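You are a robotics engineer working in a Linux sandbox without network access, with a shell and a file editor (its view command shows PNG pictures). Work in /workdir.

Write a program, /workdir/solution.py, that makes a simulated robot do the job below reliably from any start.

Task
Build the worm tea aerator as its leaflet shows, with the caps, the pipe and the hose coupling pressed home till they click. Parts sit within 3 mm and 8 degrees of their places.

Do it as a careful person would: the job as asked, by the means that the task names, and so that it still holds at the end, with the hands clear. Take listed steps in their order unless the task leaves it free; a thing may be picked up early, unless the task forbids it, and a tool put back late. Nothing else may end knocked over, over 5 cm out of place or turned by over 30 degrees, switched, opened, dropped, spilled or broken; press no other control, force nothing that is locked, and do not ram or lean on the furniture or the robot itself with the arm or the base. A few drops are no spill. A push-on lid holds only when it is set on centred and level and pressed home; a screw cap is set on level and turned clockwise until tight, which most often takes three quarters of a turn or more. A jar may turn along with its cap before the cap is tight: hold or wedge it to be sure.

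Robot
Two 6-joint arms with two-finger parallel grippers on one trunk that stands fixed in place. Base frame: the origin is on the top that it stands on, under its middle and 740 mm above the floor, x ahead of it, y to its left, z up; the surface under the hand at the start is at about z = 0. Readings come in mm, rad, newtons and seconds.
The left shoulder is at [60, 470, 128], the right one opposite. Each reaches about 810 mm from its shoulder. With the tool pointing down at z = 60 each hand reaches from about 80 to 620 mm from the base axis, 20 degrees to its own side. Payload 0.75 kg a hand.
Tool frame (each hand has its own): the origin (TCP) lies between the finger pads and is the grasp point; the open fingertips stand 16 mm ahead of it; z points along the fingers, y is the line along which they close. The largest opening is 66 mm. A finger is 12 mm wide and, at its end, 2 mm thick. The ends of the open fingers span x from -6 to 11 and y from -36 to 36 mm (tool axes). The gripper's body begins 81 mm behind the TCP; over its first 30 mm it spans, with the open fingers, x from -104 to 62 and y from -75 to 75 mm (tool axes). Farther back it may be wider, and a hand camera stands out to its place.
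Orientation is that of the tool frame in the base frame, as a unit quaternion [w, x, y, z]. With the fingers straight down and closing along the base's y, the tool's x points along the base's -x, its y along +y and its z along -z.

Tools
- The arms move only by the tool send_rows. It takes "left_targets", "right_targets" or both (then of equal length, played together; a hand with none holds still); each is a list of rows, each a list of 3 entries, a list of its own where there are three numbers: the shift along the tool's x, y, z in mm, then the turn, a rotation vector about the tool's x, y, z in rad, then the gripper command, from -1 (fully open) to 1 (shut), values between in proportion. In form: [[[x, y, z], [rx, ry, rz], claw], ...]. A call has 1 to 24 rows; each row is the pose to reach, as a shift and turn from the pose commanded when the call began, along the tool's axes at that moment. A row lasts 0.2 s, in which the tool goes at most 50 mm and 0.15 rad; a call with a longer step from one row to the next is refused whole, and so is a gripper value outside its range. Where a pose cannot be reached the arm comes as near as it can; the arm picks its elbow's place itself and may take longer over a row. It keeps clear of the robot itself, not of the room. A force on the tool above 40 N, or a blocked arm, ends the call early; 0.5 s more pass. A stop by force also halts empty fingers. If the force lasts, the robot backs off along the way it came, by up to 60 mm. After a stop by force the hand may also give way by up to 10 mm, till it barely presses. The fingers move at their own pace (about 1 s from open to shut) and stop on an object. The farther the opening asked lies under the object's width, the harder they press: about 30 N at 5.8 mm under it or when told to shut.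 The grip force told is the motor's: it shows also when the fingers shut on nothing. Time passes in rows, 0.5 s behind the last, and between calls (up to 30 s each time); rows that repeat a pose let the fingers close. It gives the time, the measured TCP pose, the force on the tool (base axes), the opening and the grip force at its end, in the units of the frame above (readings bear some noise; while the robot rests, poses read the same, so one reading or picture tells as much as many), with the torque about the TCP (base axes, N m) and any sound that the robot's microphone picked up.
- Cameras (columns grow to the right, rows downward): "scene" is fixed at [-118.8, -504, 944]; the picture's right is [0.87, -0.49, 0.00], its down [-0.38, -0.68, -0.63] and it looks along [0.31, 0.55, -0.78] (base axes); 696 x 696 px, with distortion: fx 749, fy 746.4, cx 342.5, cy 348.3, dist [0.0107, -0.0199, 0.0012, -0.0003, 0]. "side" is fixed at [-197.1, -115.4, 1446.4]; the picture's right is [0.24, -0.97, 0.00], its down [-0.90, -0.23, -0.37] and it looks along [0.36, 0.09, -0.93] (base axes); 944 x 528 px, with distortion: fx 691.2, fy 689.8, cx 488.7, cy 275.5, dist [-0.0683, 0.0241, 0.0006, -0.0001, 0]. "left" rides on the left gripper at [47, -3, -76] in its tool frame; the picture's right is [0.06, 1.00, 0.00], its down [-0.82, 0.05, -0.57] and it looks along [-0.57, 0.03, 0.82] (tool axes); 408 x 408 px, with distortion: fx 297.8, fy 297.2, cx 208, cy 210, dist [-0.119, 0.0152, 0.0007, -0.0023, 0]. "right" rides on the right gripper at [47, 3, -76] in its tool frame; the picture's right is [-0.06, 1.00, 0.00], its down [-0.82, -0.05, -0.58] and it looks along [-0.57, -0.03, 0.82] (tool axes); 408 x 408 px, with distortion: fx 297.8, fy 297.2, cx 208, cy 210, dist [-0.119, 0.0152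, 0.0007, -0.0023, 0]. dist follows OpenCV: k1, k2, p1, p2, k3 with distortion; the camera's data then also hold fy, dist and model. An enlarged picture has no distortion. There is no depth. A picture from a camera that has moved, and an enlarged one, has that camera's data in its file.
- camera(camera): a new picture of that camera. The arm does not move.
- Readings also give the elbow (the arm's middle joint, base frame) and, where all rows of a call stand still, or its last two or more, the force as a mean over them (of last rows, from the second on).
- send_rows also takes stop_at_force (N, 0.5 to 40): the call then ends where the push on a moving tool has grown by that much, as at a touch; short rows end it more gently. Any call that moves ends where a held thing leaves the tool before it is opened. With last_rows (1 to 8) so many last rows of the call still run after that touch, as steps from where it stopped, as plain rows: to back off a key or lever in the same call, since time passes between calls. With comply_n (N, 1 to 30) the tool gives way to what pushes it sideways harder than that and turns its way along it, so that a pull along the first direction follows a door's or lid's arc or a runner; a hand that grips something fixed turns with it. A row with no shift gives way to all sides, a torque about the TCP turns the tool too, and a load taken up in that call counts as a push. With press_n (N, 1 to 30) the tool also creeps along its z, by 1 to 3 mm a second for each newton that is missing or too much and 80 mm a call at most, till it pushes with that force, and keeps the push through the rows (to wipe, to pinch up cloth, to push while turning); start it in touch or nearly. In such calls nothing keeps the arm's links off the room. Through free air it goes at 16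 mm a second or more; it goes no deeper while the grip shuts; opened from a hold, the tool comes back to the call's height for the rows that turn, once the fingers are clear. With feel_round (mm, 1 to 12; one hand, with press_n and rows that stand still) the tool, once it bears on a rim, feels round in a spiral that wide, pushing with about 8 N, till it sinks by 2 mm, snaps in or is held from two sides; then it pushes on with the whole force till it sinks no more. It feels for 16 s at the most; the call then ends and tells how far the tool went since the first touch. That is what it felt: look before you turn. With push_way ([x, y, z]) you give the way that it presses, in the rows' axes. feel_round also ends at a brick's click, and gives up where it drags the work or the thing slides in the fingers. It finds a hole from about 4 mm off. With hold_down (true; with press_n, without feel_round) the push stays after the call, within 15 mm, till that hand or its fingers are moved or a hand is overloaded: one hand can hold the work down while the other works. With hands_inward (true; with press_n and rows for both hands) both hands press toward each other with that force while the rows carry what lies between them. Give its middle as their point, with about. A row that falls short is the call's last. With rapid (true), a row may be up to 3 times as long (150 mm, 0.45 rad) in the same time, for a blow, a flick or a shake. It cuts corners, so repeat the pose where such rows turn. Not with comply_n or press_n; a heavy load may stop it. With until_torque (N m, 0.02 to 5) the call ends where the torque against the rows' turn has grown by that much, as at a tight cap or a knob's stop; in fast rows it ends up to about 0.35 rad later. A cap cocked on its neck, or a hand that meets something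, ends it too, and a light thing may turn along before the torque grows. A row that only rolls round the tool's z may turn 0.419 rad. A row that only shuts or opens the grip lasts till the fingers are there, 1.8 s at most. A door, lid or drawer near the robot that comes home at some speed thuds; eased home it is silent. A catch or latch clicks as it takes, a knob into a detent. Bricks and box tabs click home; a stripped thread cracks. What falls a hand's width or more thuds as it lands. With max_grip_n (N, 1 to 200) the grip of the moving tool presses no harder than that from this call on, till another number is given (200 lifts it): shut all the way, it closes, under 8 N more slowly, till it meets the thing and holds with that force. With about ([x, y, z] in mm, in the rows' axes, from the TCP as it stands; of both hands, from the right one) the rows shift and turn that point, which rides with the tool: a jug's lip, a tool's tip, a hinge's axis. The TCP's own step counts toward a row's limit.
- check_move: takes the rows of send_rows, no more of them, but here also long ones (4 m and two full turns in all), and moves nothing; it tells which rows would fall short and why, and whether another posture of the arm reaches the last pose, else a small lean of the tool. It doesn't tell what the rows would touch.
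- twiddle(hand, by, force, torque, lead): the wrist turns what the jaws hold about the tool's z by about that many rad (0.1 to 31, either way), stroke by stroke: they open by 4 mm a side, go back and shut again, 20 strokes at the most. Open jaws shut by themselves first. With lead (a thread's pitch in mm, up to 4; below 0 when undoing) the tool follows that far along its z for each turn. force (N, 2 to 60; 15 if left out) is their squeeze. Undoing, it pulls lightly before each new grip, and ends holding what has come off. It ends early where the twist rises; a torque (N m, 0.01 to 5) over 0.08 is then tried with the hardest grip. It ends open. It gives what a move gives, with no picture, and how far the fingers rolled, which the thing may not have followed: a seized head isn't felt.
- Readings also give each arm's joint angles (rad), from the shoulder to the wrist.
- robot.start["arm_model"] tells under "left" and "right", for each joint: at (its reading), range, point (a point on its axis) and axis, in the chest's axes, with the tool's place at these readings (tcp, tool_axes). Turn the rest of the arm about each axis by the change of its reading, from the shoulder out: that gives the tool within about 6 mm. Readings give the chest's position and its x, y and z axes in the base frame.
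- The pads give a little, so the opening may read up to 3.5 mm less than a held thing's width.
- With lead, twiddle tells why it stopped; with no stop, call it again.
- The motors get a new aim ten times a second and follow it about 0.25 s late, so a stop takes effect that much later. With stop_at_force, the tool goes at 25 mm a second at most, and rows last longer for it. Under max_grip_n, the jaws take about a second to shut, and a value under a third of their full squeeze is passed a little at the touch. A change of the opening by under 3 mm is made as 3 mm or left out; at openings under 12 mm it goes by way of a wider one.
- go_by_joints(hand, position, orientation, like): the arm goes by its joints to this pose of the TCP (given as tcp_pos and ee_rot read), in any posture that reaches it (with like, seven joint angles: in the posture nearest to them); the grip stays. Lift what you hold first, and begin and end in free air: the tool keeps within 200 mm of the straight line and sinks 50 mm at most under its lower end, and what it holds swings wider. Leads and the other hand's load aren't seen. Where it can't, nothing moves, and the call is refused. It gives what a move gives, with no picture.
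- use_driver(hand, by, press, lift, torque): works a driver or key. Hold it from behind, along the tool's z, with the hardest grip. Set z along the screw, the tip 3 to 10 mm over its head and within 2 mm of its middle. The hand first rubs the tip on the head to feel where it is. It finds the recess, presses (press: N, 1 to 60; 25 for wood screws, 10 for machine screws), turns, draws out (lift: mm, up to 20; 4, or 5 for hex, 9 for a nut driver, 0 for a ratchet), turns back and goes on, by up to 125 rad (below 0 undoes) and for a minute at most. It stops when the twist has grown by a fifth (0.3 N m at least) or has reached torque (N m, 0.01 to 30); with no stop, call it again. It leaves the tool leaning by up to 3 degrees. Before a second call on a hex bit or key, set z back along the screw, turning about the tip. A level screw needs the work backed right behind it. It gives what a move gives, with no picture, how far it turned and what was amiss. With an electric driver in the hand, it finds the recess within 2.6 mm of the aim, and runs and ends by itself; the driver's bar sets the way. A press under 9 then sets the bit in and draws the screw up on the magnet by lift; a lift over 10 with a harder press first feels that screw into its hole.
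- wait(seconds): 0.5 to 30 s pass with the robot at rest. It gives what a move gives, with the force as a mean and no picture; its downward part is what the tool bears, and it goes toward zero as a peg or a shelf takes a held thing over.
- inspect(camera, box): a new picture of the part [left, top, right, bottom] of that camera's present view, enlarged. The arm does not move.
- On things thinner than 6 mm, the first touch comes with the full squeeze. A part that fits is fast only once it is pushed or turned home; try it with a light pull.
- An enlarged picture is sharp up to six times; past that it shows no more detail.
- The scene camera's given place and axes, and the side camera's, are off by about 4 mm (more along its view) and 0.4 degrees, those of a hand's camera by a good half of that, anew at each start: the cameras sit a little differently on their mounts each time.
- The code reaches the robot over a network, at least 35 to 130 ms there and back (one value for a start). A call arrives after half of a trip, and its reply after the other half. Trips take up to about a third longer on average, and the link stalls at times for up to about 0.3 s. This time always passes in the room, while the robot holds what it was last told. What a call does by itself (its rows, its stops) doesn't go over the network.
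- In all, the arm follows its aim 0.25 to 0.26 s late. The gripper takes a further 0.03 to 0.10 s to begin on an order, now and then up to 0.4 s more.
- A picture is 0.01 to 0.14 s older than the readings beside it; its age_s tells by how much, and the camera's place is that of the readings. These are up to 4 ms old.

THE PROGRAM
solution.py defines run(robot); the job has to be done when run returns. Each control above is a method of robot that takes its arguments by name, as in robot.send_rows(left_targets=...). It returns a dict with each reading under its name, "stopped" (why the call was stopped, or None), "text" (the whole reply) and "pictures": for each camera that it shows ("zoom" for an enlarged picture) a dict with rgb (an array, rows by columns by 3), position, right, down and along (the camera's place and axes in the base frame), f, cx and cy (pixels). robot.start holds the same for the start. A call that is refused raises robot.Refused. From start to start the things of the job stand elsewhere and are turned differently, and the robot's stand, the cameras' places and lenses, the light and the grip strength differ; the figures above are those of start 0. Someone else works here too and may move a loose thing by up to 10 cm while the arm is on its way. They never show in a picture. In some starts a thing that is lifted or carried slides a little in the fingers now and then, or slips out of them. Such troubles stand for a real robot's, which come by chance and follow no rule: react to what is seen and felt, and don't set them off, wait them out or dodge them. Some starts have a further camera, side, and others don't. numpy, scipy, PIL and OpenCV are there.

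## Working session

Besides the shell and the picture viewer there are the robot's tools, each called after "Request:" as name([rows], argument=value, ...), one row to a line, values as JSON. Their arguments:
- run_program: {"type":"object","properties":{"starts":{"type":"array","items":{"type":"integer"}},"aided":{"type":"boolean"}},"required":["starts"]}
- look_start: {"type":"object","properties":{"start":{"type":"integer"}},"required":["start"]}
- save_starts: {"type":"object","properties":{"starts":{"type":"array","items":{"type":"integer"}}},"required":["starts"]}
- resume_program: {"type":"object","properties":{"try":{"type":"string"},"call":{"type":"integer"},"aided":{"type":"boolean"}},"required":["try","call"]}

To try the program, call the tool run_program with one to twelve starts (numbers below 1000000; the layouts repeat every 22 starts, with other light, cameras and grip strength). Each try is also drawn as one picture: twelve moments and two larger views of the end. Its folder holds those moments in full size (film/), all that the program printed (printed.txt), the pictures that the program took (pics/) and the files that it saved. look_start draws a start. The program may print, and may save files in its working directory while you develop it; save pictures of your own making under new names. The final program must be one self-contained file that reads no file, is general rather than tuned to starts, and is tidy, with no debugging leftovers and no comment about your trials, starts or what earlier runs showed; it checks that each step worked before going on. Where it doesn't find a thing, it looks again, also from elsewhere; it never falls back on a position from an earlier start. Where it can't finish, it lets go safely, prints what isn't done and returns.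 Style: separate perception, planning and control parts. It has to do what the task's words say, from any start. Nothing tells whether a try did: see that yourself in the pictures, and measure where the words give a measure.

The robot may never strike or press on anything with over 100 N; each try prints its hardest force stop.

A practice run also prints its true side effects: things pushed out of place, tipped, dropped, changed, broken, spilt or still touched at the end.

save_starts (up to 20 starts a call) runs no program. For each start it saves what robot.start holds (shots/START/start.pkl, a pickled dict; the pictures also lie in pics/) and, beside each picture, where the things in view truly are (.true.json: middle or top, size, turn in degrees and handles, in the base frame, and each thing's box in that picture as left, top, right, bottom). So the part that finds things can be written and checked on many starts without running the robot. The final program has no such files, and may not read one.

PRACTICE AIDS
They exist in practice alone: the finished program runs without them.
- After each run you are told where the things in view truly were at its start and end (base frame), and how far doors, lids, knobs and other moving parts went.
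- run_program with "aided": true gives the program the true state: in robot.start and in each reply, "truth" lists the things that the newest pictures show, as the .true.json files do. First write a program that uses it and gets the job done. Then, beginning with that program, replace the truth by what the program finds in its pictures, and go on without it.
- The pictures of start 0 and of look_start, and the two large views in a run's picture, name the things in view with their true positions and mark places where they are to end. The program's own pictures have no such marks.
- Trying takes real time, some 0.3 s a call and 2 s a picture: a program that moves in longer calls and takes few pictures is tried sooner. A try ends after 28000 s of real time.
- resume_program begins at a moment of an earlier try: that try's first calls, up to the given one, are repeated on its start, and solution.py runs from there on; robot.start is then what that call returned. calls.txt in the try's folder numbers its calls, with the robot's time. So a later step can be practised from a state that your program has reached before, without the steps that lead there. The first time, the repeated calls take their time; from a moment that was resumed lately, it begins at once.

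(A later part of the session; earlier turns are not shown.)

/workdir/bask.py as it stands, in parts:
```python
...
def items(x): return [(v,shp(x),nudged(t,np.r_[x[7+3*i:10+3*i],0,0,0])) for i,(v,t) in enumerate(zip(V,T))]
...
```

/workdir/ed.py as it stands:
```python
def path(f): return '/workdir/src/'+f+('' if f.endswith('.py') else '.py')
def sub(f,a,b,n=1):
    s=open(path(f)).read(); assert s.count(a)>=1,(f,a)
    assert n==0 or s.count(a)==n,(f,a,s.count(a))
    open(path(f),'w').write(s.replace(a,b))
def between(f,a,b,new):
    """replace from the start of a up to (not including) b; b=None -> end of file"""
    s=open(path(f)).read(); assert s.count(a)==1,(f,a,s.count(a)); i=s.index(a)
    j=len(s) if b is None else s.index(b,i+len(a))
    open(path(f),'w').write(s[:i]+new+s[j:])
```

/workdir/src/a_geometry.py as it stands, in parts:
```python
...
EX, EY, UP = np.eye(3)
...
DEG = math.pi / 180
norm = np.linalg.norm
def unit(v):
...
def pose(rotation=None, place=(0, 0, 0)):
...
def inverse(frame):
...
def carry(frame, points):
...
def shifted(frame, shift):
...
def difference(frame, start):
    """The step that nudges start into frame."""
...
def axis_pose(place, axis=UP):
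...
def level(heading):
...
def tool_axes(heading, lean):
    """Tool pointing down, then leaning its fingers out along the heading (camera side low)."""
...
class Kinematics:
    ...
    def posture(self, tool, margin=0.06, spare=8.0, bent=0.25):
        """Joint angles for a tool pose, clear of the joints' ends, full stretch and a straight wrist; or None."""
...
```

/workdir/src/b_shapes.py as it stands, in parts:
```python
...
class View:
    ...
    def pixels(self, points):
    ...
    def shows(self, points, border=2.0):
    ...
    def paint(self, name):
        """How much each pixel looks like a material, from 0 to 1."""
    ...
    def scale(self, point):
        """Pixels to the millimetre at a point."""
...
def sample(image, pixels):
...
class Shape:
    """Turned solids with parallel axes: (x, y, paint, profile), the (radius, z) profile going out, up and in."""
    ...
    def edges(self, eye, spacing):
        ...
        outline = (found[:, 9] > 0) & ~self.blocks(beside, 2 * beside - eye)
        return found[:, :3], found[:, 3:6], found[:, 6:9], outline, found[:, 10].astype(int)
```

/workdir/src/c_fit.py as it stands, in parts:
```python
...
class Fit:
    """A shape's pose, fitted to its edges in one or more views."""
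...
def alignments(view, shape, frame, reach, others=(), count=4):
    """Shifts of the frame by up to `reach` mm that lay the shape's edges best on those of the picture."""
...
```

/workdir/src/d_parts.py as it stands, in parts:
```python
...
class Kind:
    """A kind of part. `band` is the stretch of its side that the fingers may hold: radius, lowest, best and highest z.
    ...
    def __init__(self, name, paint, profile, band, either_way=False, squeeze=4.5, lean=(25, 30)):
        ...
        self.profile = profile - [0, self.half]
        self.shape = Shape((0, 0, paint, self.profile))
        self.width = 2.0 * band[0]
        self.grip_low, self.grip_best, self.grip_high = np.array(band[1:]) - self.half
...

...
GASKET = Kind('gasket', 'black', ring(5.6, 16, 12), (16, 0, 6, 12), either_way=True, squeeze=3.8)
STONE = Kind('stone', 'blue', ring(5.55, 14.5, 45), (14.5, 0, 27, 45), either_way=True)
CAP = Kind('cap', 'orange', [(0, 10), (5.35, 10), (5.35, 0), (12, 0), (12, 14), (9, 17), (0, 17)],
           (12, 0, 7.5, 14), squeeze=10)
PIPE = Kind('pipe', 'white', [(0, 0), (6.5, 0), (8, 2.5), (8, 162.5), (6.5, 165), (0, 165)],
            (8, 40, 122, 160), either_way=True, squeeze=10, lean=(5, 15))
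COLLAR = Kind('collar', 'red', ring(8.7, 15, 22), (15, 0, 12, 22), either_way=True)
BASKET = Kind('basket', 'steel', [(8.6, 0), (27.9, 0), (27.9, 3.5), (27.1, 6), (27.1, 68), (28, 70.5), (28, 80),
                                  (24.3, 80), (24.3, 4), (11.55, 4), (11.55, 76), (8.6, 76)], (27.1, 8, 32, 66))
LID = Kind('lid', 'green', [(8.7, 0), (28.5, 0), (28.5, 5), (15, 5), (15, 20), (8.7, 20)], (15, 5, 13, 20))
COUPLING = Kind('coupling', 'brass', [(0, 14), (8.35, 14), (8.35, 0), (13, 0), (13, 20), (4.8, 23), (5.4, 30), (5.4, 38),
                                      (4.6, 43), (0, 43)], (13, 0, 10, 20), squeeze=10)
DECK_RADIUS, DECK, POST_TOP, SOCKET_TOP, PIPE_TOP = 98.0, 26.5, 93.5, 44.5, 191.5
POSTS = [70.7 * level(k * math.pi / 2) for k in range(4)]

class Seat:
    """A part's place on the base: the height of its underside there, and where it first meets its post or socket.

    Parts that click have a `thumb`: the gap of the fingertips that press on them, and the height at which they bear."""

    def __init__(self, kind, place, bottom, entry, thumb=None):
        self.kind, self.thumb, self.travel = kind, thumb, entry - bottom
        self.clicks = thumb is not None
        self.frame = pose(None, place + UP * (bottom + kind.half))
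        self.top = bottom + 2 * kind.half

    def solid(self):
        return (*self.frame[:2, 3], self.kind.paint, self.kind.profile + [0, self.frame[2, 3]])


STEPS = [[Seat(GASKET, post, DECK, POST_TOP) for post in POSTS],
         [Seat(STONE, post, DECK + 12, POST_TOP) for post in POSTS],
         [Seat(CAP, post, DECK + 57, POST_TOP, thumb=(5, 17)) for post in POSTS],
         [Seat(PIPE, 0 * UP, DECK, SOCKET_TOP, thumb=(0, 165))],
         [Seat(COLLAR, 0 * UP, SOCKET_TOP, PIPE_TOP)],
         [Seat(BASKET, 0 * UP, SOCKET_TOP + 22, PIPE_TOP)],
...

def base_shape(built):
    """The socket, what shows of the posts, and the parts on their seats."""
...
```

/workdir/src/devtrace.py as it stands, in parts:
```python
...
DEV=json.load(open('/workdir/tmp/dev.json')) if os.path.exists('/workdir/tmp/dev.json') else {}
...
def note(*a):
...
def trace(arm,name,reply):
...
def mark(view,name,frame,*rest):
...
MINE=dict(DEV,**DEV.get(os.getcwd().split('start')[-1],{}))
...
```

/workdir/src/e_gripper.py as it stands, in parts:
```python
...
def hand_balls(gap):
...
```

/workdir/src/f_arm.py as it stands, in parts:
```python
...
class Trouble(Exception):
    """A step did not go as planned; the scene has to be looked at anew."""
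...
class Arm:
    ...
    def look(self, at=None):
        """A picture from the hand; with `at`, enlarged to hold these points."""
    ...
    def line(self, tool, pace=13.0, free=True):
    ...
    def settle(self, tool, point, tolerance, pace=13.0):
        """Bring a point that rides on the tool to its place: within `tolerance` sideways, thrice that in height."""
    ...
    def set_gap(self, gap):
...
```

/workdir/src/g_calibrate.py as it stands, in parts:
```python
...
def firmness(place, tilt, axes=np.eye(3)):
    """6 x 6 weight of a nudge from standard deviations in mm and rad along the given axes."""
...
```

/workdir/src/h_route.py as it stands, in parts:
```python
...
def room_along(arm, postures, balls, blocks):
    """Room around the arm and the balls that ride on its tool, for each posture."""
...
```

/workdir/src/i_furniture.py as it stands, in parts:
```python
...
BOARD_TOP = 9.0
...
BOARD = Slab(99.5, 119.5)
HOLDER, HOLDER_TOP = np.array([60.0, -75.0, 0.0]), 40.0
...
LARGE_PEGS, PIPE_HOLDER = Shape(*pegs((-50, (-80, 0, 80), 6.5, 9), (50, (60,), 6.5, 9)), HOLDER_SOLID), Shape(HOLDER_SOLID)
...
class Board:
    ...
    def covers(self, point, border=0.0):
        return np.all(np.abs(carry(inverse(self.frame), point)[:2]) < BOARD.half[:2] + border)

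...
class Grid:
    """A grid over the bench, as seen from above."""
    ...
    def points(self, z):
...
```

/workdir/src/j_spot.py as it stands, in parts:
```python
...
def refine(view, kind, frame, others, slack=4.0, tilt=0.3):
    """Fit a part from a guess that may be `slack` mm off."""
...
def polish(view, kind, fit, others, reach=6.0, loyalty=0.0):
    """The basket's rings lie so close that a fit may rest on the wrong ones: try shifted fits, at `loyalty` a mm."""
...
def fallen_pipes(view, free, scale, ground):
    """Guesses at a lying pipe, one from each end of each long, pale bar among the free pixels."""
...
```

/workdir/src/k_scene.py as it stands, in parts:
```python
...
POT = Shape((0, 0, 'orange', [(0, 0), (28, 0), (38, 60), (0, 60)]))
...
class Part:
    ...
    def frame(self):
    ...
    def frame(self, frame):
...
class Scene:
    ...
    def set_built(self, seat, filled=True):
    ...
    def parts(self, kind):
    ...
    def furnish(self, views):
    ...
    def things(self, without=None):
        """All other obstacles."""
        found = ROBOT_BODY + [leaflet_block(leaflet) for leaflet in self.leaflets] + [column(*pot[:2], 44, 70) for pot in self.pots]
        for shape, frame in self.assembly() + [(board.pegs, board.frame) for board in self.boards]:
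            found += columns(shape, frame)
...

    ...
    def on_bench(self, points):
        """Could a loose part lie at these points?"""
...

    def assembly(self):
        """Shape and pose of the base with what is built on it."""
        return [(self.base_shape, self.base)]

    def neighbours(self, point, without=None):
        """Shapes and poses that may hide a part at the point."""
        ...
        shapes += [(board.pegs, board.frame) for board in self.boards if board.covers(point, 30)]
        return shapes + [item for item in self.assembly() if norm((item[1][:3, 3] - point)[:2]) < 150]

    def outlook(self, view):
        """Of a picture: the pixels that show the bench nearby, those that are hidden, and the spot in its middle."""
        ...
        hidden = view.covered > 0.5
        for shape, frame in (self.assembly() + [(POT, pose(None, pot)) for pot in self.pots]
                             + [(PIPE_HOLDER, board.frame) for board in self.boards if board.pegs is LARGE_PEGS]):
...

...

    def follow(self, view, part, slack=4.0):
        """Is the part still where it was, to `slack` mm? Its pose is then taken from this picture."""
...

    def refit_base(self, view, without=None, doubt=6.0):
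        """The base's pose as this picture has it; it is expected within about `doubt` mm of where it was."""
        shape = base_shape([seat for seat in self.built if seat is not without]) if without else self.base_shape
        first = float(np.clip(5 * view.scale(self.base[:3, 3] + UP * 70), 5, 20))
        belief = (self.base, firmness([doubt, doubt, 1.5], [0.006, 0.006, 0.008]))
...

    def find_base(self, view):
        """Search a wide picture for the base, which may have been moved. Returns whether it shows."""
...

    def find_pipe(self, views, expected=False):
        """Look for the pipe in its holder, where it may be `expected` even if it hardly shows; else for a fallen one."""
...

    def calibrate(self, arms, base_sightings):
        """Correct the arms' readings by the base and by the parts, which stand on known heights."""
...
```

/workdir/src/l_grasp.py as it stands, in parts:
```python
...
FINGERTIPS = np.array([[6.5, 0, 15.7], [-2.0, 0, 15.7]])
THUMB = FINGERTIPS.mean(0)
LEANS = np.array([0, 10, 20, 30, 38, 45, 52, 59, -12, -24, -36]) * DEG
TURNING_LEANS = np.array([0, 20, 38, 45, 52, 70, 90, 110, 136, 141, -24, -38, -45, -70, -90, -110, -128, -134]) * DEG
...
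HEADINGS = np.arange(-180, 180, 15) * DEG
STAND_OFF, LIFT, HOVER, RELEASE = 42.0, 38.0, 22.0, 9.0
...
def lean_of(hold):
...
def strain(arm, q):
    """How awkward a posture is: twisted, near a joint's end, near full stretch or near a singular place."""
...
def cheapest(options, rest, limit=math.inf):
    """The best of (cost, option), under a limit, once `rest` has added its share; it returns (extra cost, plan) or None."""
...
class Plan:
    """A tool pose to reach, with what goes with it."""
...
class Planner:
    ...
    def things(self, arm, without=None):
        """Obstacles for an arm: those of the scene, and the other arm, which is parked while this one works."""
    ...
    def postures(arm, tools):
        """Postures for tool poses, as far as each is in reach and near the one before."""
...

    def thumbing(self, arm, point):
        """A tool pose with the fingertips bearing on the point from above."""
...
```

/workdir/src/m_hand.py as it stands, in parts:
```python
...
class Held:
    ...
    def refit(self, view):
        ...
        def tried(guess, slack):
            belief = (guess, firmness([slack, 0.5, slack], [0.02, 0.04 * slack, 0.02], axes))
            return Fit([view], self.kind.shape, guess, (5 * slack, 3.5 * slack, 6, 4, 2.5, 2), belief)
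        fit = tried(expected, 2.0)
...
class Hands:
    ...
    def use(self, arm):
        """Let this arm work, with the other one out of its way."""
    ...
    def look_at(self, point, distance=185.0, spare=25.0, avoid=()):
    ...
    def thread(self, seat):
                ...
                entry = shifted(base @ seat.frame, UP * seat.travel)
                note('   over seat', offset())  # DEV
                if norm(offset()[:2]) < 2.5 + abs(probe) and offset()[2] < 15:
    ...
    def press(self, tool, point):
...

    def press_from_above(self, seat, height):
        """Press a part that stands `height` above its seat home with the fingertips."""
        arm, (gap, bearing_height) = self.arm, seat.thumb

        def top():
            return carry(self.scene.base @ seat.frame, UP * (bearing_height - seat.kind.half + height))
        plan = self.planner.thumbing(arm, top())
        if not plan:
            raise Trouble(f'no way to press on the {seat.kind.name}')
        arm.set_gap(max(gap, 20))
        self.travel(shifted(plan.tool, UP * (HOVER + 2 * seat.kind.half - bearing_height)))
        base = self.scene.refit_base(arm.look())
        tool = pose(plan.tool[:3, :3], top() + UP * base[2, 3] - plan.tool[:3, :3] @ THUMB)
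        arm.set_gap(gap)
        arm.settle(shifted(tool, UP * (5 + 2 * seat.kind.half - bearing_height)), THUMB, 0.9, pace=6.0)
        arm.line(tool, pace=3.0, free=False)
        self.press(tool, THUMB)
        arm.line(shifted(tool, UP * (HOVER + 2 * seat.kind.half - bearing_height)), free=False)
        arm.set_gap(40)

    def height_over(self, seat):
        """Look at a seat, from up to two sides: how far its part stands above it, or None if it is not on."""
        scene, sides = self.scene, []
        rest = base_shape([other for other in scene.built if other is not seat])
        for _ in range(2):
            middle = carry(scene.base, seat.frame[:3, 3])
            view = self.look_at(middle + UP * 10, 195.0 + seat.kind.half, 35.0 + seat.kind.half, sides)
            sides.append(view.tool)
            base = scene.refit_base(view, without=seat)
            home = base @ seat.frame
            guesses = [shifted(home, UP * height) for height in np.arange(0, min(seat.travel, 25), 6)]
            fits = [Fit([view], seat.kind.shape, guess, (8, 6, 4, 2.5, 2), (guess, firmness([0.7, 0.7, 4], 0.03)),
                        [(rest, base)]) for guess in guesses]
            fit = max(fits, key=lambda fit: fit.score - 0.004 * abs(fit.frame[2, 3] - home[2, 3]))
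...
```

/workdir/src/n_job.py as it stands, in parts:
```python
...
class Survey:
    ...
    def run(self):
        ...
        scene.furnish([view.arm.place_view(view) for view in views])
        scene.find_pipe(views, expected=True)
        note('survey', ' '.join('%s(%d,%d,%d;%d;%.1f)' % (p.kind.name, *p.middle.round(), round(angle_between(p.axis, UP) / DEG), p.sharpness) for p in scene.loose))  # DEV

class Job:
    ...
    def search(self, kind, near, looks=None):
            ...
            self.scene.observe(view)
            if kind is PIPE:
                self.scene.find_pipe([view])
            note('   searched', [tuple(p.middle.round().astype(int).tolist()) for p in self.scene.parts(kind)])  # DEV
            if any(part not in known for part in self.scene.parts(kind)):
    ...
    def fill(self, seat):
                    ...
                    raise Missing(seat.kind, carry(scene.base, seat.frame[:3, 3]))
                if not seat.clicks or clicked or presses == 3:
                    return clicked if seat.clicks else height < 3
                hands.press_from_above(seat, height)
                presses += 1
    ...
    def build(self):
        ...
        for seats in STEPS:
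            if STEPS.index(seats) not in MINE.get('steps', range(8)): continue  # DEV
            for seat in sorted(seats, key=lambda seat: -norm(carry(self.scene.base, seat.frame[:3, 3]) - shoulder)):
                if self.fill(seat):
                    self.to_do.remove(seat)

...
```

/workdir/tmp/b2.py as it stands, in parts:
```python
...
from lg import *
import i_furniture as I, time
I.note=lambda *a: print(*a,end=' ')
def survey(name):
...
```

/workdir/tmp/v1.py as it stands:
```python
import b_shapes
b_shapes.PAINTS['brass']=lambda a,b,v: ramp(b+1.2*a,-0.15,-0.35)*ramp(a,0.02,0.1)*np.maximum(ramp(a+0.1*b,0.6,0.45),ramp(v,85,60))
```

View /workdir/tmp/m.png

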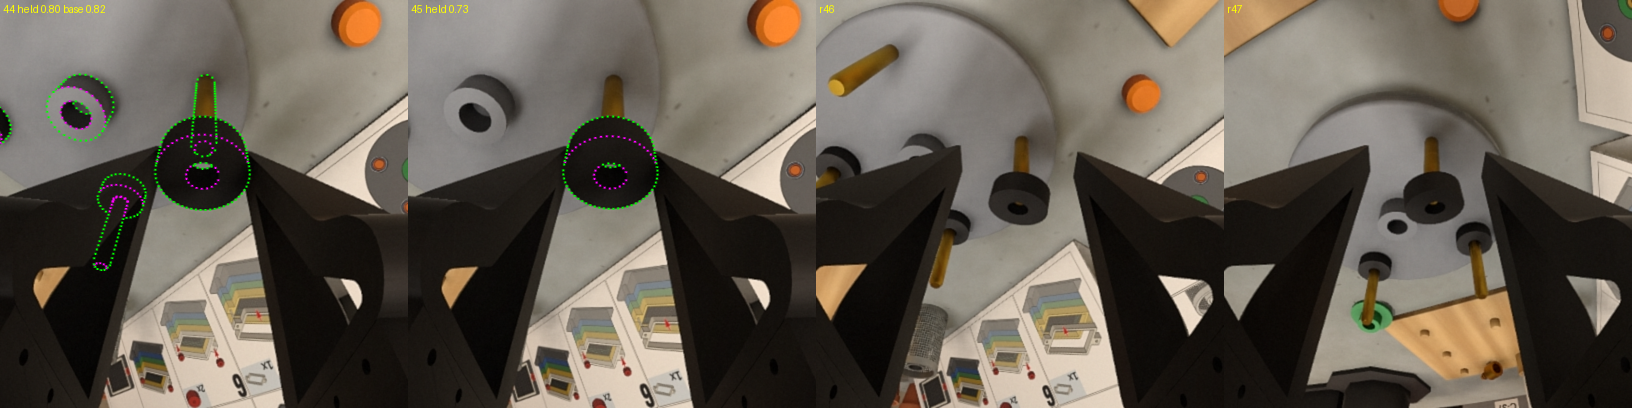

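```bash
cd /workdir && python3 - <<'E'
from ed import *
# --- squashed gasket, thumbs
sub('b_shapes','''        return found[:, :3], found[:, 3:6], found[:, 6:9], outline, found[:, 10].astype(int)
''','''        return found[:, :3], found[:, 3:6], found[:, 6:9], outline, found[:, 10].astype(int)


class Squashed:
    """A soft shape, stretched along its axes by the factors given; fits like a Shape."""

    def __init__(self, shape, stretch):
        self.shape, self.stretch, self.paints = shape, np.array(stretch), shape.paints

    def edges(self, eye, spacing):
        points, *rest = self.shape.edges(eye / self.stretch, spacing)
        return (points * self.stretch, *rest)
''')
sub('d_parts','''        self.shape = Shape((0, 0, paint, self.profile))
''','''        self.shape = self.held_shape = Shape((0, 0, paint, self.profile))
''')
sub('d_parts','''STONE = Kind(''','''GASKET.held_shape = Squashed(GASKET.shape, (1.02, 0.96, 1))
STONE = Kind(''')
between('d_parts','class Seat:','    def solid(self)','''class Seat:
    """A part's place on the base: the height of its underside there, and where it first meets its post or socket.

    To press on the part from above, the fingertips stand `gap` apart; `bearing` is their height over its underside."""

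    def __init__(self, kind, place, bottom, entry, gap, bearing=None, clicks=False):
        self.kind, self.travel, self.gap, self.clicks = kind, entry - bottom, gap, clicks
        self.frame = pose(None, place + UP * (bottom + kind.half))
        self.top = bottom + 2 * kind.half
        self.pressed_at = place + UP * (bottom + bearing if bearing else self.top)

''')
between('d_parts','STEPS = [[','def base_shape','''STEPS = [[Seat(GASKET, post, DECK, POST_TOP, gap=15) for post in POSTS],
         [Seat(STONE, post, DECK + 12, POST_TOP, gap=15) for post in POSTS],
         [Seat(CAP, post, DECK + 57, POST_TOP, gap=5, clicks=True) for post in POSTS],
         [Seat(PIPE, 0 * UP, DECK, SOCKET_TOP, gap=0, clicks=True)],
         [Seat(COLLAR, 0 * UP, SOCKET_TOP, PIPE_TOP, gap=21)],
         [Seat(BASKET, 0 * UP, SOCKET_TOP + 22, PIPE_TOP, gap=49)],
         [Seat(LID, 0 * UP, SOCKET_TOP + 102, PIPE_TOP, gap=21)],
         [Seat(COUPLING, 0 * UP, PIPE_TOP - 14, PIPE_TOP, gap=17, bearing=21, clicks=True)]]


''')
sub('m_hand',"return Fit([view], self.kind.shape, guess, (5 * slack","return Fit([view], self.kind.held_shape, guess, (5 * slack")
# --- assembly(without)
sub('k_scene','''    def assembly(self):
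        """Shape and pose of the base with what is built on it."""
        return [(self.base_shape, self.base)]
''','''    def assembly(self, without=None):
        """Shape and pose of the base with what is built on it."""
        shape = base_shape([seat for seat in self.built if seat is not without]) if without in self.built else self.base_shape
        return shape, self.base
''')
sub('k_scene',"for shape, frame in self.assembly() + [(board.pegs, board.frame) for board in self.boards]:","for shape, frame in [self.assembly(without)] + [(board.pegs, board.frame) for board in self.boards]:")
sub('k_scene','''"""All other obstacles."""''','''"""All other obstacles, but for a part or a filled seat."""''')
sub('k_scene',"return shapes + [item for item in self.assembly() if norm((item[1][:3, 3] - point)[:2]) < 150]","return shapes + [self.assembly()] * int(norm((self.base[:3, 3] - point)[:2]) < 150)")
sub('k_scene',"for shape, frame in (self.assembly() + [(POT","for shape, frame in ([self.assembly()] + [(POT")
sub('k_scene',"        shape = base_shape([seat for seat in self.built if seat is not without]) if without else self.base_shape\n        first","        shape = self.assembly(without)[0]\n        first")
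# --- seat check
between('m_hand','    def press_from_above',None,'''    def press_from_above(self, seat, height):
        """Bring a part that stands `height` above its seat down with the fingertips."""
        plan = self.planner.thumbing(seat, height, self.arm)
        if not plan:
            raise Trouble(f'no way to press on the {seat.kind.name}')
        note('   thumbing', plan.arm.side, 'lean', lean_of(plan.tool) / DEG, 'depth', plan.depth, 'cost', plan.cost)  # DEV
        self.use(plan.arm)
        arm, axes, over = self.arm, plan.tool[:3, :3], seat.top - seat.pressed_at[2]
        arm.set_gap(max(seat.gap, 20))
        self.travel(shifted(plan.tool, UP * (HOVER + over)))
        base = self.scene.refit_base(arm.look(), without=seat)
        tool = pose(axes, carry(base, seat.pressed_at + UP * height) - axes @ plan.tip)
        arm.set_gap(seat.gap)
        arm.settle(shifted(tool, UP * (5 + over)), plan.tip, 0.9, pace=6.0)
        arm.line(shifted(tool, -UP * plan.depth), pace=3.0, free=False)
        note('   thumb', carry(arm.tool, plan.tip) - carry(tool, plan.tip), 'force', arm.force)  # DEV
        if seat.clicks:
            self.press(tool, plan.tip)
        arm.line(shifted(tool, UP * (HOVER + over)), free=False)
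        arm.set_gap(max(seat.gap, 40))

    def height_over(self, seat):
        """Look at a seat, from up to three sides: how far its part stands above it, or None if it is not on."""
        scene, sides = self.scene, []
        for raised in (10, 10 + seat.travel / 2, 10 + seat.travel / 2):
            middle = carry(scene.base, seat.frame[:3, 3]) + UP * raised
            view = self.look_at(middle, 185 + raised + seat.kind.half, 25 + raised + seat.kind.half, sides)
            sides.append(view.tool)
            height = scene.height_over(view, seat)
            if height is not None:
                return height
        return None
''')
sub('k_scene','''    def find_base(self, view):''','''    def height_over(self, view, seat):
        """How far a part stands above its seat in this picture, or None if it does not show on its post or socket."""
        base = self.refit_base(view, without=seat)
        home, others = base @ seat.frame, [(self.assembly(seat)[0], base)]
        heights = np.arange(0, seat.travel + 3, 6)
        for some, tilt, least in ((heights[:3], 0.03, 0.55), (heights, 0.06, 0.45)):
            guesses = [shifted(home, UP * height) for height in some]
            fits = [Fit([view], seat.kind.shape, guess, (8, 6, 4, 2.5, 2), (guess, firmness([0.7, 0.7, 4], tilt)), others)
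                    for guess in guesses]
            fit = max(fits, key=lambda fit: fit.score * (fit.count > 20) - 0.004 * min(abs(fit.frame[2, 3] - home[2, 3]), 25))
            note('   check', fit.score, fit.outline_score, fit.count, difference(fit.frame, home) * [1, 1, 1, 57, 57, 57])  # DEV
            if fit.score > least and fit.count > 20:
                mark(view, seat.kind.name, fit.frame, fit.score, fit.count)  # DEV
                return fit.frame[2, 3] - home[2, 3]
        return None

    def find_base(self, view):''')
between('l_grasp','    def thumbing',None,'''    def thumbing(self, seat, height, busy):
        """The best way to set the fingertips on a part that stands `height` above its seat; the `busy` arm is preferred.

        A part that does not click is then pushed down by `depth`, as far as the hand can follow it."""
        point, hand = carry(self.scene.base, seat.pressed_at + UP * height), hand_balls(seat.gap)
        travel = 0.0 if seat.clicks else height
        depths = np.r_[-HOVER - seat.top + seat.pressed_at[2], np.linspace(0, travel, int(travel / 7) + 2)]
        options = []
        for arm, lean, heading in itertools.product(self.arms, (0, 12, 24, 36), HEADINGS):
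            axes, tip = tool_axes(heading, lean * DEG), FINGERTIPS[int(lean > 0)] if lean else FINGERTIPS.mean(0)
            tool = pose(axes, point - axes @ tip)
            q = arm.kinematics.posture(tool)
            if q is not None:
                options.append((strain(arm, q) + lean / 30 + 0.5 * (arm is not busy), Plan(arm, tool, tip=tip)))

        def rest_of(plan):
            way = self.postures(plan.arm, [shifted(plan.tool, -UP * depth) for depth in depths])
            free = room_along(plan.arm, way, hand, self.things(plan.arm, seat)) > 0.5
            count = int(np.argmin(np.r_[free, False]))
            plan.depth = depths[count - 1]
            return count > 1 and plan.depth >= min(travel, 10) and ((travel - plan.depth) / 40, plan)
        return cheapest(options, rest_of)
''')
sub('l_grasp','THUMB = FINGERTIPS.mean(0)\n','')
sub('n_job','''                if not seat.clicks or clicked or presses == 3:
                    return clicked if seat.clicks else height < 3
''','''                home = clicked if seat.clicks else height < 3
                if home or presses == 4:
                    return home
''')
E
grep -n "def tool_axes" -A8 src/a_geometry.py; grep -n "def room_along" -A12 src/h_route.py; grep -n "assembly()" src/*.py; python3 - <<'E'
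import sys; sys.path.insert(0,'/workdir/src')
from l_grasp import *
print((FINGERTIPS@tool_axes(0,24*DEG).T), lean_of(pose(tool_axes(0,24*DEG)))/DEG)
E
grep -h "sunk" runs/016_start*/trace.txt | awk '{gsub(/[\[\]]/," "); print $7}' | sort -n | awk '{a[NR]=$1} END{for(i=1;i<=NR;i+=int(NR/25)) printf "%s ", a[i]; print NR}'
```

```text
110:def tool_axes(heading, lean):
111-    """Tool pointing down, then leaning its fingers out along the heading (camera side low)."""
112-    return turn_z(heading) @ turn_y(math.pi - lean)
113-
114-
115-TOOL_IN_HAND = turn_y(math.pi / 2)
116-
117-
118-class Kinematics:
13:def room_along(arm, postures, balls, blocks):
14-    """Room around the arm and the balls that ride on its tool, for each posture."""
15-    chains = [arm.kinematics.chain(q) for q in postures]
16-    hand = placed([tool for tool, _, _ in chains], balls)
17-    links = LINK_SHARES @ np.array([points[1:4] for _, points, _ in chains])
18-    return np.minimum(clearance(hand, balls[:, 3], blocks), clearance(links, LINK_RADII, blocks))
19-
20-
21-def sweep(arm, a, b):
22-    """About how far the hand travels between two postures."""
23-    reach = norm((arm.kinematics.tool(a)[:3, 3] + arm.kinematics.tool(b)[:3, 3]) / 2 - arm.kinematics.shoulder)
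24-    return norm((b - a) * [reach + 40, reach, 420, 220, 220, 130])
25-
src/k_scene.py:129:        return shapes + [self.assembly()] * int(norm((self.base[:3, 3] - point)[:2]) < 150)
src/k_scene.py:137:        for shape, frame in ([self.assembly()] + [(POT, pose(None, pot)) for pot in self.pots]
[[  0.45   0.   -16.99]
 [  8.21   0.   -13.53]] 24.000000000000014
-10.67 -8.93 -8.66 -8.52 -8.46 -8.28 -8.13 -8.01 -7.91 -7.83 -7.7 -7.6 -7.48 -7.35 -7.25 -7.09 -6.96 -6.8 -6.6 -6.46 -5.91 -5.81 -5.32 -5.1 -4.32 -3.81 -2.8 162
```

```bash
cd /workdir && python3 - <<'E'
from ed import *
sub('l_grasp',"FINGERTIPS[int(lean > 0)] if lean else","FINGERTIPS[0] if lean else")
sub('l_grasp','''            tool = pose(axes, point - axes @ tip)
            q = arm.kinematics.posture(tool)
''','''            tool = pose(axes, point - axes @ tip)
            q = arm.kinematics.posture(shifted(tool, -UP * depths[0]))
''')
sub('m_hand',"'lean', lean_of(plan.tool) / DEG, 'depth'","'lean', math.acos(-plan.tool[2, 2]) / DEG, 'depth'")
import re,glob,collections,numpy as np
D=collections.defaultdict(list)
for f in glob.glob('runs/016_start*/trace.txt'):
    kind=None; L=open(f).read().split('\n')
    for i,l in enumerate(L):
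        m=re.search(r' take (\w+)',l)
        if m: kind=m[1]
        m=re.search(r'sunk \[(.*?)\]',l)
        if m:
            o=np.array(m[1].split(),float); nxt=' '.join(L[i+1:i+4])
            ok='over seat' not in ' '.join(L[i+1:i+6]) 
            D[kind].append((o[2],np.hypot(*o[:2]),ok))
for k,v in D.items(): print(k,' '.join('%.1f/%.1f%s'%(a,b,'' if c else '!') for a,b,c in sorted(v)[-22:]))
E
```

```text
gasket -5.9/0.7 -5.8/1.5 -5.8/0.5 -5.7/1.4 -5.7/0.8 -5.6/0.3 -5.3/1.6 -5.3/1.0 -5.3/1.2 -5.2/2.8 -5.1/1.4 -4.6/2.9 -4.3/0.1! -4.3/1.2! -3.9/0.9! -3.9/0.3! -3.9/1.0! -3.8/1.9! -3.8/2.0! -3.6/1.4! -3.2/0.7! -2.8/0.8!
stone -7.8/0.4 -7.7/0.8 -7.5/1.1 -7.5/0.5 -7.4/0.3 -7.3/1.1 -7.2/0.7 -7.1/0.7 -7.1/0.6 -7.0/0.7 -7.0/1.4 -6.8/0.2 -6.8/0.4 -6.8/1.3 -6.5/0.2 -6.5/0.4 -6.4/0.8 -5.8/0.2 -4.5/2.7! -2.4/1.3! -2.3/1.0! -1.0/2.6!
cap -7.9/0.4 -7.8/0.6 -7.7/0.3 -7.7/1.0 -7.5/0.6 -7.5/0.3 -7.3/0.5 -7.3/0.2 -7.2/0.5 -7.2/0.6 -7.1/0.3 -7.1/0.9 -6.9/0.1 -6.8/0.5 -6.8/0.4 -6.7/0.3 -6.5/0.3 -6.5/0.6 -6.3/0.5 -5.8/0.3 -5.1/0.2 -2.6/0.7
pipe -8.5/0.7 -7.7/0.3 -7.7/0.3 -7.7/0.5 -7.5/0.9 -7.4/0.4 -7.1/0.6 -5.2/1.1
collar -8.8/0.3 -8.3/0.5 -7.9/0.7 -7.8/0.8 -7.6/0.5 -7.3/0.7 -5.9/0.5
basket -10.0/0.8 -8.7/1.1 -8.5/0.7 -8.1/1.1 -7.7/0.4 -7.7/0.4 -7.6/0.6
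lid -7.9/0.6 -7.4/0.7 -7.3/0.5 -6.9/0.5 -6.5/0.5 -5.8/0.7 -4.8/0.1
coupling -5.6/0.5 -5.1/0.9 -4.3/0.9 -3.1/1.0 -3.0/1.3 -2.8/0.7 -2.7/1.5
```

```bash
cd /workdir && python3 - <<'E'
from ed import *
s=open(path('j_spot')).read()
s+='''

def standing_pipes(view, places):
    """Guesses at an upright pipe: the places on the ground above which both its sides and its top show best."""
    away = unit((places - view.eye) * [1, 1, 0])
    side = np.cross(UP, away)

    def edge(out, z):
        px = [view.pixels(places + UP * z + out * (PIPE.radius + step))[None] for step in (-1.5, 1.5)]
        inner, outer = (sample(view.tone, pixels)[0] for pixels in px)
        contrast = norm(inner - outer, axis=-1) / (inner.mean(-1) + 40)
        shown = view.shows(places + UP * z) * (sample(view.covered, px[0])[0] < 0.5)
        return shown * contrast / (contrast + 0.08) * sample(view.paint('white'), px[0])[0]
    top = 2 * PIPE.half - 2
    total = sum(np.sqrt(edge(side, z) * edge(-side, z)) for z in np.arange(10, top, 15)) + 2 * edge(away, top) + edge(-away, top)
    for _ in range(6):
        place = places[np.argmax(total)]
        total[norm(places - place, axis=1) < 12] = 0
        yield pose(None, place + UP * PIPE.half)


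def fit_pipe(view, frame, others):
    """The pipe's best fit near a pose, from which it may have been shifted a little or tipped about its foot."""
    fit = refine(view, PIPE, frame, others, 4.0, tilt=0.08)
    if fit.even_score > 0.75:
        return fit
    foot = carry(frame, PIPE.mouth)
    axes = [unit(frame[:3, 2] + 0.06 * frame[:3, :3] @ level(k * math.pi / 3)) for k in range(6)]
    guesses = [axis_pose(foot + axis * PIPE.half, axis) for axis in axes] + alignments(view, PIPE.shape, frame, 12, others)
    return max([fit] + [refine(view, PIPE, guess, others, 4.0, tilt=0.08) for guess in guesses], key=lambda fit: fit.even_score)
'''
open(path('j_spot'),'w').write(s)
between('k_scene','    def follow(self','    def refit_base','''    def follow(self, view, part):
        """Is the part still where it was, to a few millimetres? Its pose is then taken from this picture."""
        kind, others = part.kind, self.neighbours(part.middle, part)
        if kind is PIPE:
            fit = fit_pipe(view, part.frame, others)
        else:
            fit = refine(view, kind, part.frame, others, 1.5 if kind is BASKET else 4.0, tilt=0.08)
            fit = polish(view, kind, fit, others, 4.0, loyalty=0.015)
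        mark(view, part.kind.name, fit.frame, fit.score, fit.count)  # DEV
        note('   follow', fit.score, fit.outline_score, fit.even_score, fit.count, fit.frame[:3, 3] - part.middle)  # DEV
        if max(fit.score, fit.outline_score - 0.05) < (0.6 if kind is PIPE else 0.45) or fit.count < 25:
            return False
        part.frame, part.sharpness = fit.frame, view.scale(part.middle) ** 0.5 * 1.5
        return True

''')
between('k_scene','    def find_pipe','    def calibrate','''    def holders(self):
        """Poses of the pipe as it stands in a board's holder."""
        return [pose(None, carry(board.frame, HOLDER + UP * (BOARD_TOP + PIPE.half)))
                for board in self.boards if board.pegs is LARGE_PEGS]

    def find_pipe(self, view):
        """Look for the pipe in its holder, standing elsewhere or lying."""
        near, hidden, middle = self.outlook(view)
        places = Grid(2.0, middle[0] + np.array([-150, 150]), middle[1] + np.array([-150, 150])).points(0).reshape(-1, 3)
        places = places[self.on_bench(places) & (norm((places - self.base[:3, 3])[:, :2], axis=1) > DECK_RADIUS)]
        if not len(places) or not (near & ~hidden).any():
            return
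        places[:, 2] = BOARD_TOP * sum(board.covers(places) for board in self.boards)
        fits = [fit_pipe(view, frame, self.neighbours(frame[:3, 3])) for frame in self.holders() if view.shows(frame[:3, 3])]
        fits += [refine(view, PIPE, guess, self.neighbours(guess[:3, 3]), 4.0, tilt=0.05) for guess in standing_pipes(view, places)]
        fits += [refine(view, PIPE, guess, self.neighbours(guess[:3, 3]), 7.0, tilt=0.12)
                 for guess in fallen_pipes(view, near & ~hidden, view.scale(middle), self.ground)]
        fits = [fit for fit in fits if fit.count > 45 * view.scale(fit.frame[:3, 3]) and 2 < fit.frame[2, 3] < 115
                and self.on_bench(fit.frame[:3, 3])]
        fit = max(fits, key=lambda fit: fit.even_score, default=None)
        if fit: mark(view, 'pipe', fit.frame, fit.even_score, fit.score, fit.count); note('   pipe', fit.even_score, fit.score, fit.count, fit.frame[:3, 3], fit.frame[:3, 2])  # DEV
        if fit and fit.even_score > 0.66:
            self.loose.append(Part(PIPE, fit.frame))

''')
sub('i_furniture','''        return np.all(np.abs(carry(inverse(self.frame), point)[:2]) < BOARD.half[:2] + border)''','''        return np.all(np.abs(carry(inverse(self.frame), point)[..., :2]) < BOARD.half[:2] + border, axis=-1)''')
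sub('n_job',"        scene.find_pipe(views, expected=True)\n","        scene.loose += [Part(PIPE, frame) for frame in scene.holders()]\n")
sub('n_job','''            if kind is PIPE:
                self.scene.find_pipe([view])
''','''            if kind is PIPE and not self.scene.parts(PIPE):
                self.scene.find_pipe(view)
''')
sub('n_job',"            if STEPS.index(seats) not in MINE.get('steps', range(8)): continue  # DEV\n            for seat in sorted(seats, key=lambda seat: -norm(carry(self.scene.base, seat.frame[:3, 3]) - shoulder)):\n",
"            if STEPS.index(seats) not in MINE.get('steps', range(8)): continue  # DEV\n            for seat in sorted(seats, key=lambda seat: -norm(carry(self.scene.base, seat.frame[:3, 3]) - shoulder)):\n                if len(self.scene.built) < MINE.get('built', 0): self.scene.set_built(seat)  # DEV\n")
E
cat > tmp/b5.py <<'E'
import sys; sys.path.insert(0,'/workdir'); sys.path.insert(0,'/workdir/tmp')
from b2 import *
import k_scene as K
I.note=lambda *a:0
K.note=lambda *a: print(*[('%.2f'%x if isinstance(x,float) else x) for x in a],end=' ')
for name in sys.argv[1:]:
    R,views,arms=survey(name)
    sc=Scene(); sc.base=[m for m in [e for e in R.L['views'] if any(k[0]=='base' for k in e['marks'])][0]['marks'] if m[0]=='base'][0][1] if 'start35' not in name else pose(None,(350,0,0))
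    sc.furnish(views); tr=sc.holders()[0]
    idx=[int(l.split()[2][1:]) for l in open(R.dir+'/trace.txt') if 'searched' in l][:46]
    for i in idx:
        v=R.view(i); t=time.time(); sc.loose=[]
        K.note=lambda *a: a[1]>.52 and print(name,i,*[('%.2f'%x if isinstance(x,float) else x) for x in a],'d%d'%norm((a[4]-tr[:3,3])[:2]))
        sc.find_pipe(v)
    if '35' in name:
      for i in range(26,31):
        K.note=lambda *a: print(i,*[('%.2f'%x if isinstance(x,float) else x) for x in a])
        p=Part(PIPE,tr); sc.follow(R.view(i),p); print('     ',p.axis)
E
python3 tmp/b5.py 016_start35 016_start31
```

```text
016_start35 31    pipe 0.57 0.77 109 [ 402.89 -376.19   90.91] [-0.02  0.08  1.  ] d5
016_start35 32    pipe 0.79 0.83 98 [ 407.01 -370.86   91.  ] [-0.02  0.04  1.  ] d10
016_start35 33    pipe 0.69 0.73 103 [ 405.18 -369.31   90.54] [0.   0.03 1.  ] d12
016_start35 39    pipe 0.55 0.55 81 [ 545.63 -129.69    7.8 ] [-0.  1.  0.] d288
016_start35 47    pipe 0.86 0.87 96 [ 401.69 -372.3    88.28] [0.01 0.07 1.  ] d9
016_start35 48    pipe 0.76 0.75 77 [ 404.34 -375.79   92.16] [-0.01  0.1   1.  ] d5
016_start35 68    pipe 0.54 0.55 70 [547.3  222.4    8.49] [-0.03 -1.    0.03] d620
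016_start35 70    pipe 0.77 0.81 107 [ 404.4  -374.01   91.82] [-0.    0.09  1.  ] d7
016_start35 76    pipe 0.76 0.78 80 [ 405.39 -377.05   92.94] [-0.02  0.05  1.  ] d4
26    follow 0.72 0.73 0.67 49 [ 0.17 -0.84 -0.06]
      [ 0.01 -0.01  1.  ]
27    follow 0.84 0.82 0.79 41 [ 2.2   2.33 -5.06]
      [ 0.   -0.01  1.  ]
28    follow 0.88 0.88 0.83 27 [ 8.51 12.89  5.  ]
      [-0.04  0.04  1.  ]
29    follow 0.90 0.92 0.84 46 [-0.32  6.37 -0.47]
      [-0.    0.09  1.  ]
30    follow 0.76 0.85 0.62 28 [ 0.12  3.11 -0.89]
      [-0.02  0.01  1.  ]
016_start31 99    pipe 0.73 0.78 41 [ 424.25 -387.32   91.47] [-0.    0.05  1.  ] d4
016_start31 101    pipe 0.56 0.57 81 [ 546.77 -135.55    7.9 ] [ 0.01 -1.   -0.  ] d284
016_start31 107    pipe 0.86 0.91 103 [ 422.39 -391.94   91.72] [0.01 0.   1.  ] d1
016_start31 112    pipe 0.53 0.73 42 [ 426.18 -391.72   80.73] [-0. -0.  1.] d2
016_start31 114    pipe 0.56 0.60 93 [ 551.45 -480.45   84.07] [ 0.02 -0.02  1.  ] d154
016_start31 121    pipe 0.81 0.82 52 [ 425.45 -390.56   90.61] [ 0.01 -0.01  1.  ] d2
016_start31 122    pipe 0.79 0.81 46 [ 424.91 -391.21   90.77] [ 0.   -0.01  1.  ] d1
016_start31 130    pipe 0.79 0.80 113 [ 423.94 -394.12   90.78] [0.01 0.02 1.  ] d1
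016_start31 131    pipe 0.78 0.82 70 [ 421.55 -391.25   91.54] [-0. -0.  1.] d2
016_start31 137    pipe 0.77 0.76 79 [ 422.58 -395.88   91.26] [0. 0. 1.] d3
016_start31 138    pipe 0.82 0.81 68 [ 419.13 -393.91   91.63] [-0.03 -0.01  1.  ] d5
016_start31 139    pipe 0.54 0.76 36 [ 420.35 -393.65   95.5 ] [-0.    0.01  1.  ] d4
016_start31 142    pipe 0.70 0.71 89 [ 23.56 579.65  10.17] [-1.   -0.01  0.  ] d1051
```

```bash
cd /workdir && cat > tmp/dev.json <<'E'
{"27":{"steps":[0],"built":3},
 "14":{"steps":[3,4,5,6,7],"faults":[["weak","pipe",0],["drop","collar",0,0.5],["drop","lid",0,0.4],["weak","coupling",0]]},
 "35":{"steps":[3,4,5,6,7],"faults":[["drop","pipe",0,0.4],["drop","basket",0,0.4]]},
 "4":{"steps":[3,4,5,6,7],"faults":[["drop","pipe",0,0.7],["drop","coupling",0,0.6],["drop","lid",0,0.9]]}}
E
python3 build.py && sed -n 140,148p runs/016_start27/calls.txt | cut -c1-120; grep -n "" runs/016_start2/trace.txt | grep -E "FAULT|TROUBLE|done|press|searched" | cut -c1-170 | head -70
```

```text
2845 lines
140 249.5 s send_rows
141 250.5 s send_rows
142 253.8 s send_rows
143 254.7 s go_by_joints
144 256.5 s send_rows
145 256.5 s camera
146 260.6 s send_rows
147 260.7 s camera
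148 264.8 s send_rows
26: 159.8 c88 v33 done gasket False 0.02
34: 173.7 c96 v35 FAULT ['base', 'gasket', 1, [-50, 40, 0, 0, 0, 0.3]]
37: 177.5 c98 v36 TROUBLE Lost the base is not where it was
53: 204.5 c114 v41 done gasket False 0.16
61: 221.6 c122 v43 FAULT ['drop', 'gasket', 2, 0.95]
62: 226.2 c123 v43 FAULT drop at [386.97  29.44 134.96]
63: 229.4 c126 v43 TROUBLE Slip injected
64: 235.9 c131 v44    searched [(323, 185, 15), (351, 71, 38), (395, 35, 15)]
85: 280.1 c156 v50 done gasket False 0.90
125: 294.6 c162 v53 TROUBLE Trouble the gasket has moved
130: 309.6 c168 v56 TROUBLE Trouble the gasket has moved
135: 325.8 c175 v59 TROUBLE Trouble the gasket has moved
139: 340.5 c181 v62 TROUBLE Trouble the gasket has moved
329: 395.4 c197 v70 TROUBLE Trouble the gasket has moved
368: 414.4 c204 v74 TROUBLE Missing the gasket is not where it was
369: 417.5 c206 v75    searched [(396, 37, 15), (379, 52, 42)]
370: 425.6 c209 v76    searched [(396, 37, 15)]
371: 433.8 c212 v77    searched [(396, 36, 15), (380, 67, 39)]
377: 444.5 c218 v81 TROUBLE Missing the gasket is not where it was
378: 449.3 c220 v82    searched [(397, 37, 16)]
379: 456.8 c223 v83    searched [(397, 37, 16)]
380: 461.7 c225 v84    searched [(397, 37, 16)]
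381: 466.7 c227 v85    searched [(397, 38, 16)]
404: 521.1 c253 v92 done gasket False 0.49
412: 539.2 c262 v94 FAULT ['drop', 'stone', 0, 0.5]
413: 543.3 c263 v94 FAULT drop at [431.19  75.38 100.85]
414: 546.4 c266 v94 TROUBLE Slip injected
415: 556.9 c272 v95    searched [(352, 239, 32), (325, 315, 31), (435, 379, 21), (433, 128, 16)]
436: 602.5 c295 v101 done stone False 0.63
457: 643.2 c317 v107 done stone False 1.03
465: 659.5 c325 v109 FAULT ['base', 'stone', 2, [30, -60, 0, 0, 0, -0.2]]
466: 659.5 c325 v109 TROUBLE NoWay no clear way
467: 659.5 c325 v109 TROUBLE Trouble no way to put the stone on
479: 696.1 c343 v113 TROUBLE Lost the base is not where it was
495: 719.0 c358 v118 done stone False -0.25
518: 776.2 c386 v125 done stone False 0.78
537: 813.5 c404 v129    press 8 [ 0.18 -0.14  1.17] [-0.11  0.   -0.08] force [ 0.7 -0.3  6.4]
539: 814.6 c405 v129    press 14 [-0.31 -0.01  0.27] [-0.01 -0.06 -0.06] force [  5.4 -10.1  16.1]
543: 821.9 c410 v130 done cap True -0.07
559: 853.6 c425 v134 FAULT ['weak', 'cap', 1]
566: 859.6 c430 v136 done cap True 1.86
574: 876.2 c438 v138 FAULT ['drop', 'cap', 2, 0.6]
575: 879.8 c439 v138 FAULT drop at [399.2  173.85 132.99]
576: 883.5 c442 v138 TROUBLE Slip injected
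577: 889.4 c447 v139    searched [(170, 145, 8), (397, 174, 17)]
593: 918.0 c464 v143    press 8 [-0.44  0.1   1.12] [-0.22  0.09 -0.1 ] force [ 2.3 -3.8  6.7]
595: 919.2 c465 v143    press 14 [-0.25  0.45  0.22] [-0.07  0.13 -0.09] force [ 0.1 -1.8 10.3]
599: 926.7 c470 v144 done cap True -0.22
656:1013.5 c507 v151    press 8 [ 0.04 -0.01  2.39] [ 0.02 -0.52  0.25] force [0.8 0.4 8.8]
657:1014.7 c508 v151    press 14 [-0.11 -0.12  2.3 ] [-0.06 -0.79  0.5 ] force [-1.7 -1.4 15.4]
658:1015.9 c509 v151    press 20 [-0.25 -0.18  2.23] [-0.47 -1.08  0.63] force [-1.  -1.8 20.1]
659:1017.0 c510 v151    press 25 [-0.3  -0.18  2.05] [-0.52 -1.32  0.8 ] force [ 0.4 -0.7 27.8]
660:1018.2 c511 v151    press 30 [-0.34 -0.22  1.98] [-0.78 -1.61  0.94] force [-2.  -1.7 32.3]
661:1019.4 c512 v151    press 34 [-0.41 -0.34  1.98] [-0.9  -1.77  1.14] force [-1.4 -2.7 35.4]
667:1028.4 c518 v153 done cap False 0.35
670:1038.0 c525 v154    press 8 [0.2  0.35 0.23] [ 0.18 -0.14  0.02] force [ 0.5  2.6 10.2]
673:1044.5 c530 v155 done cap True 0.39
```

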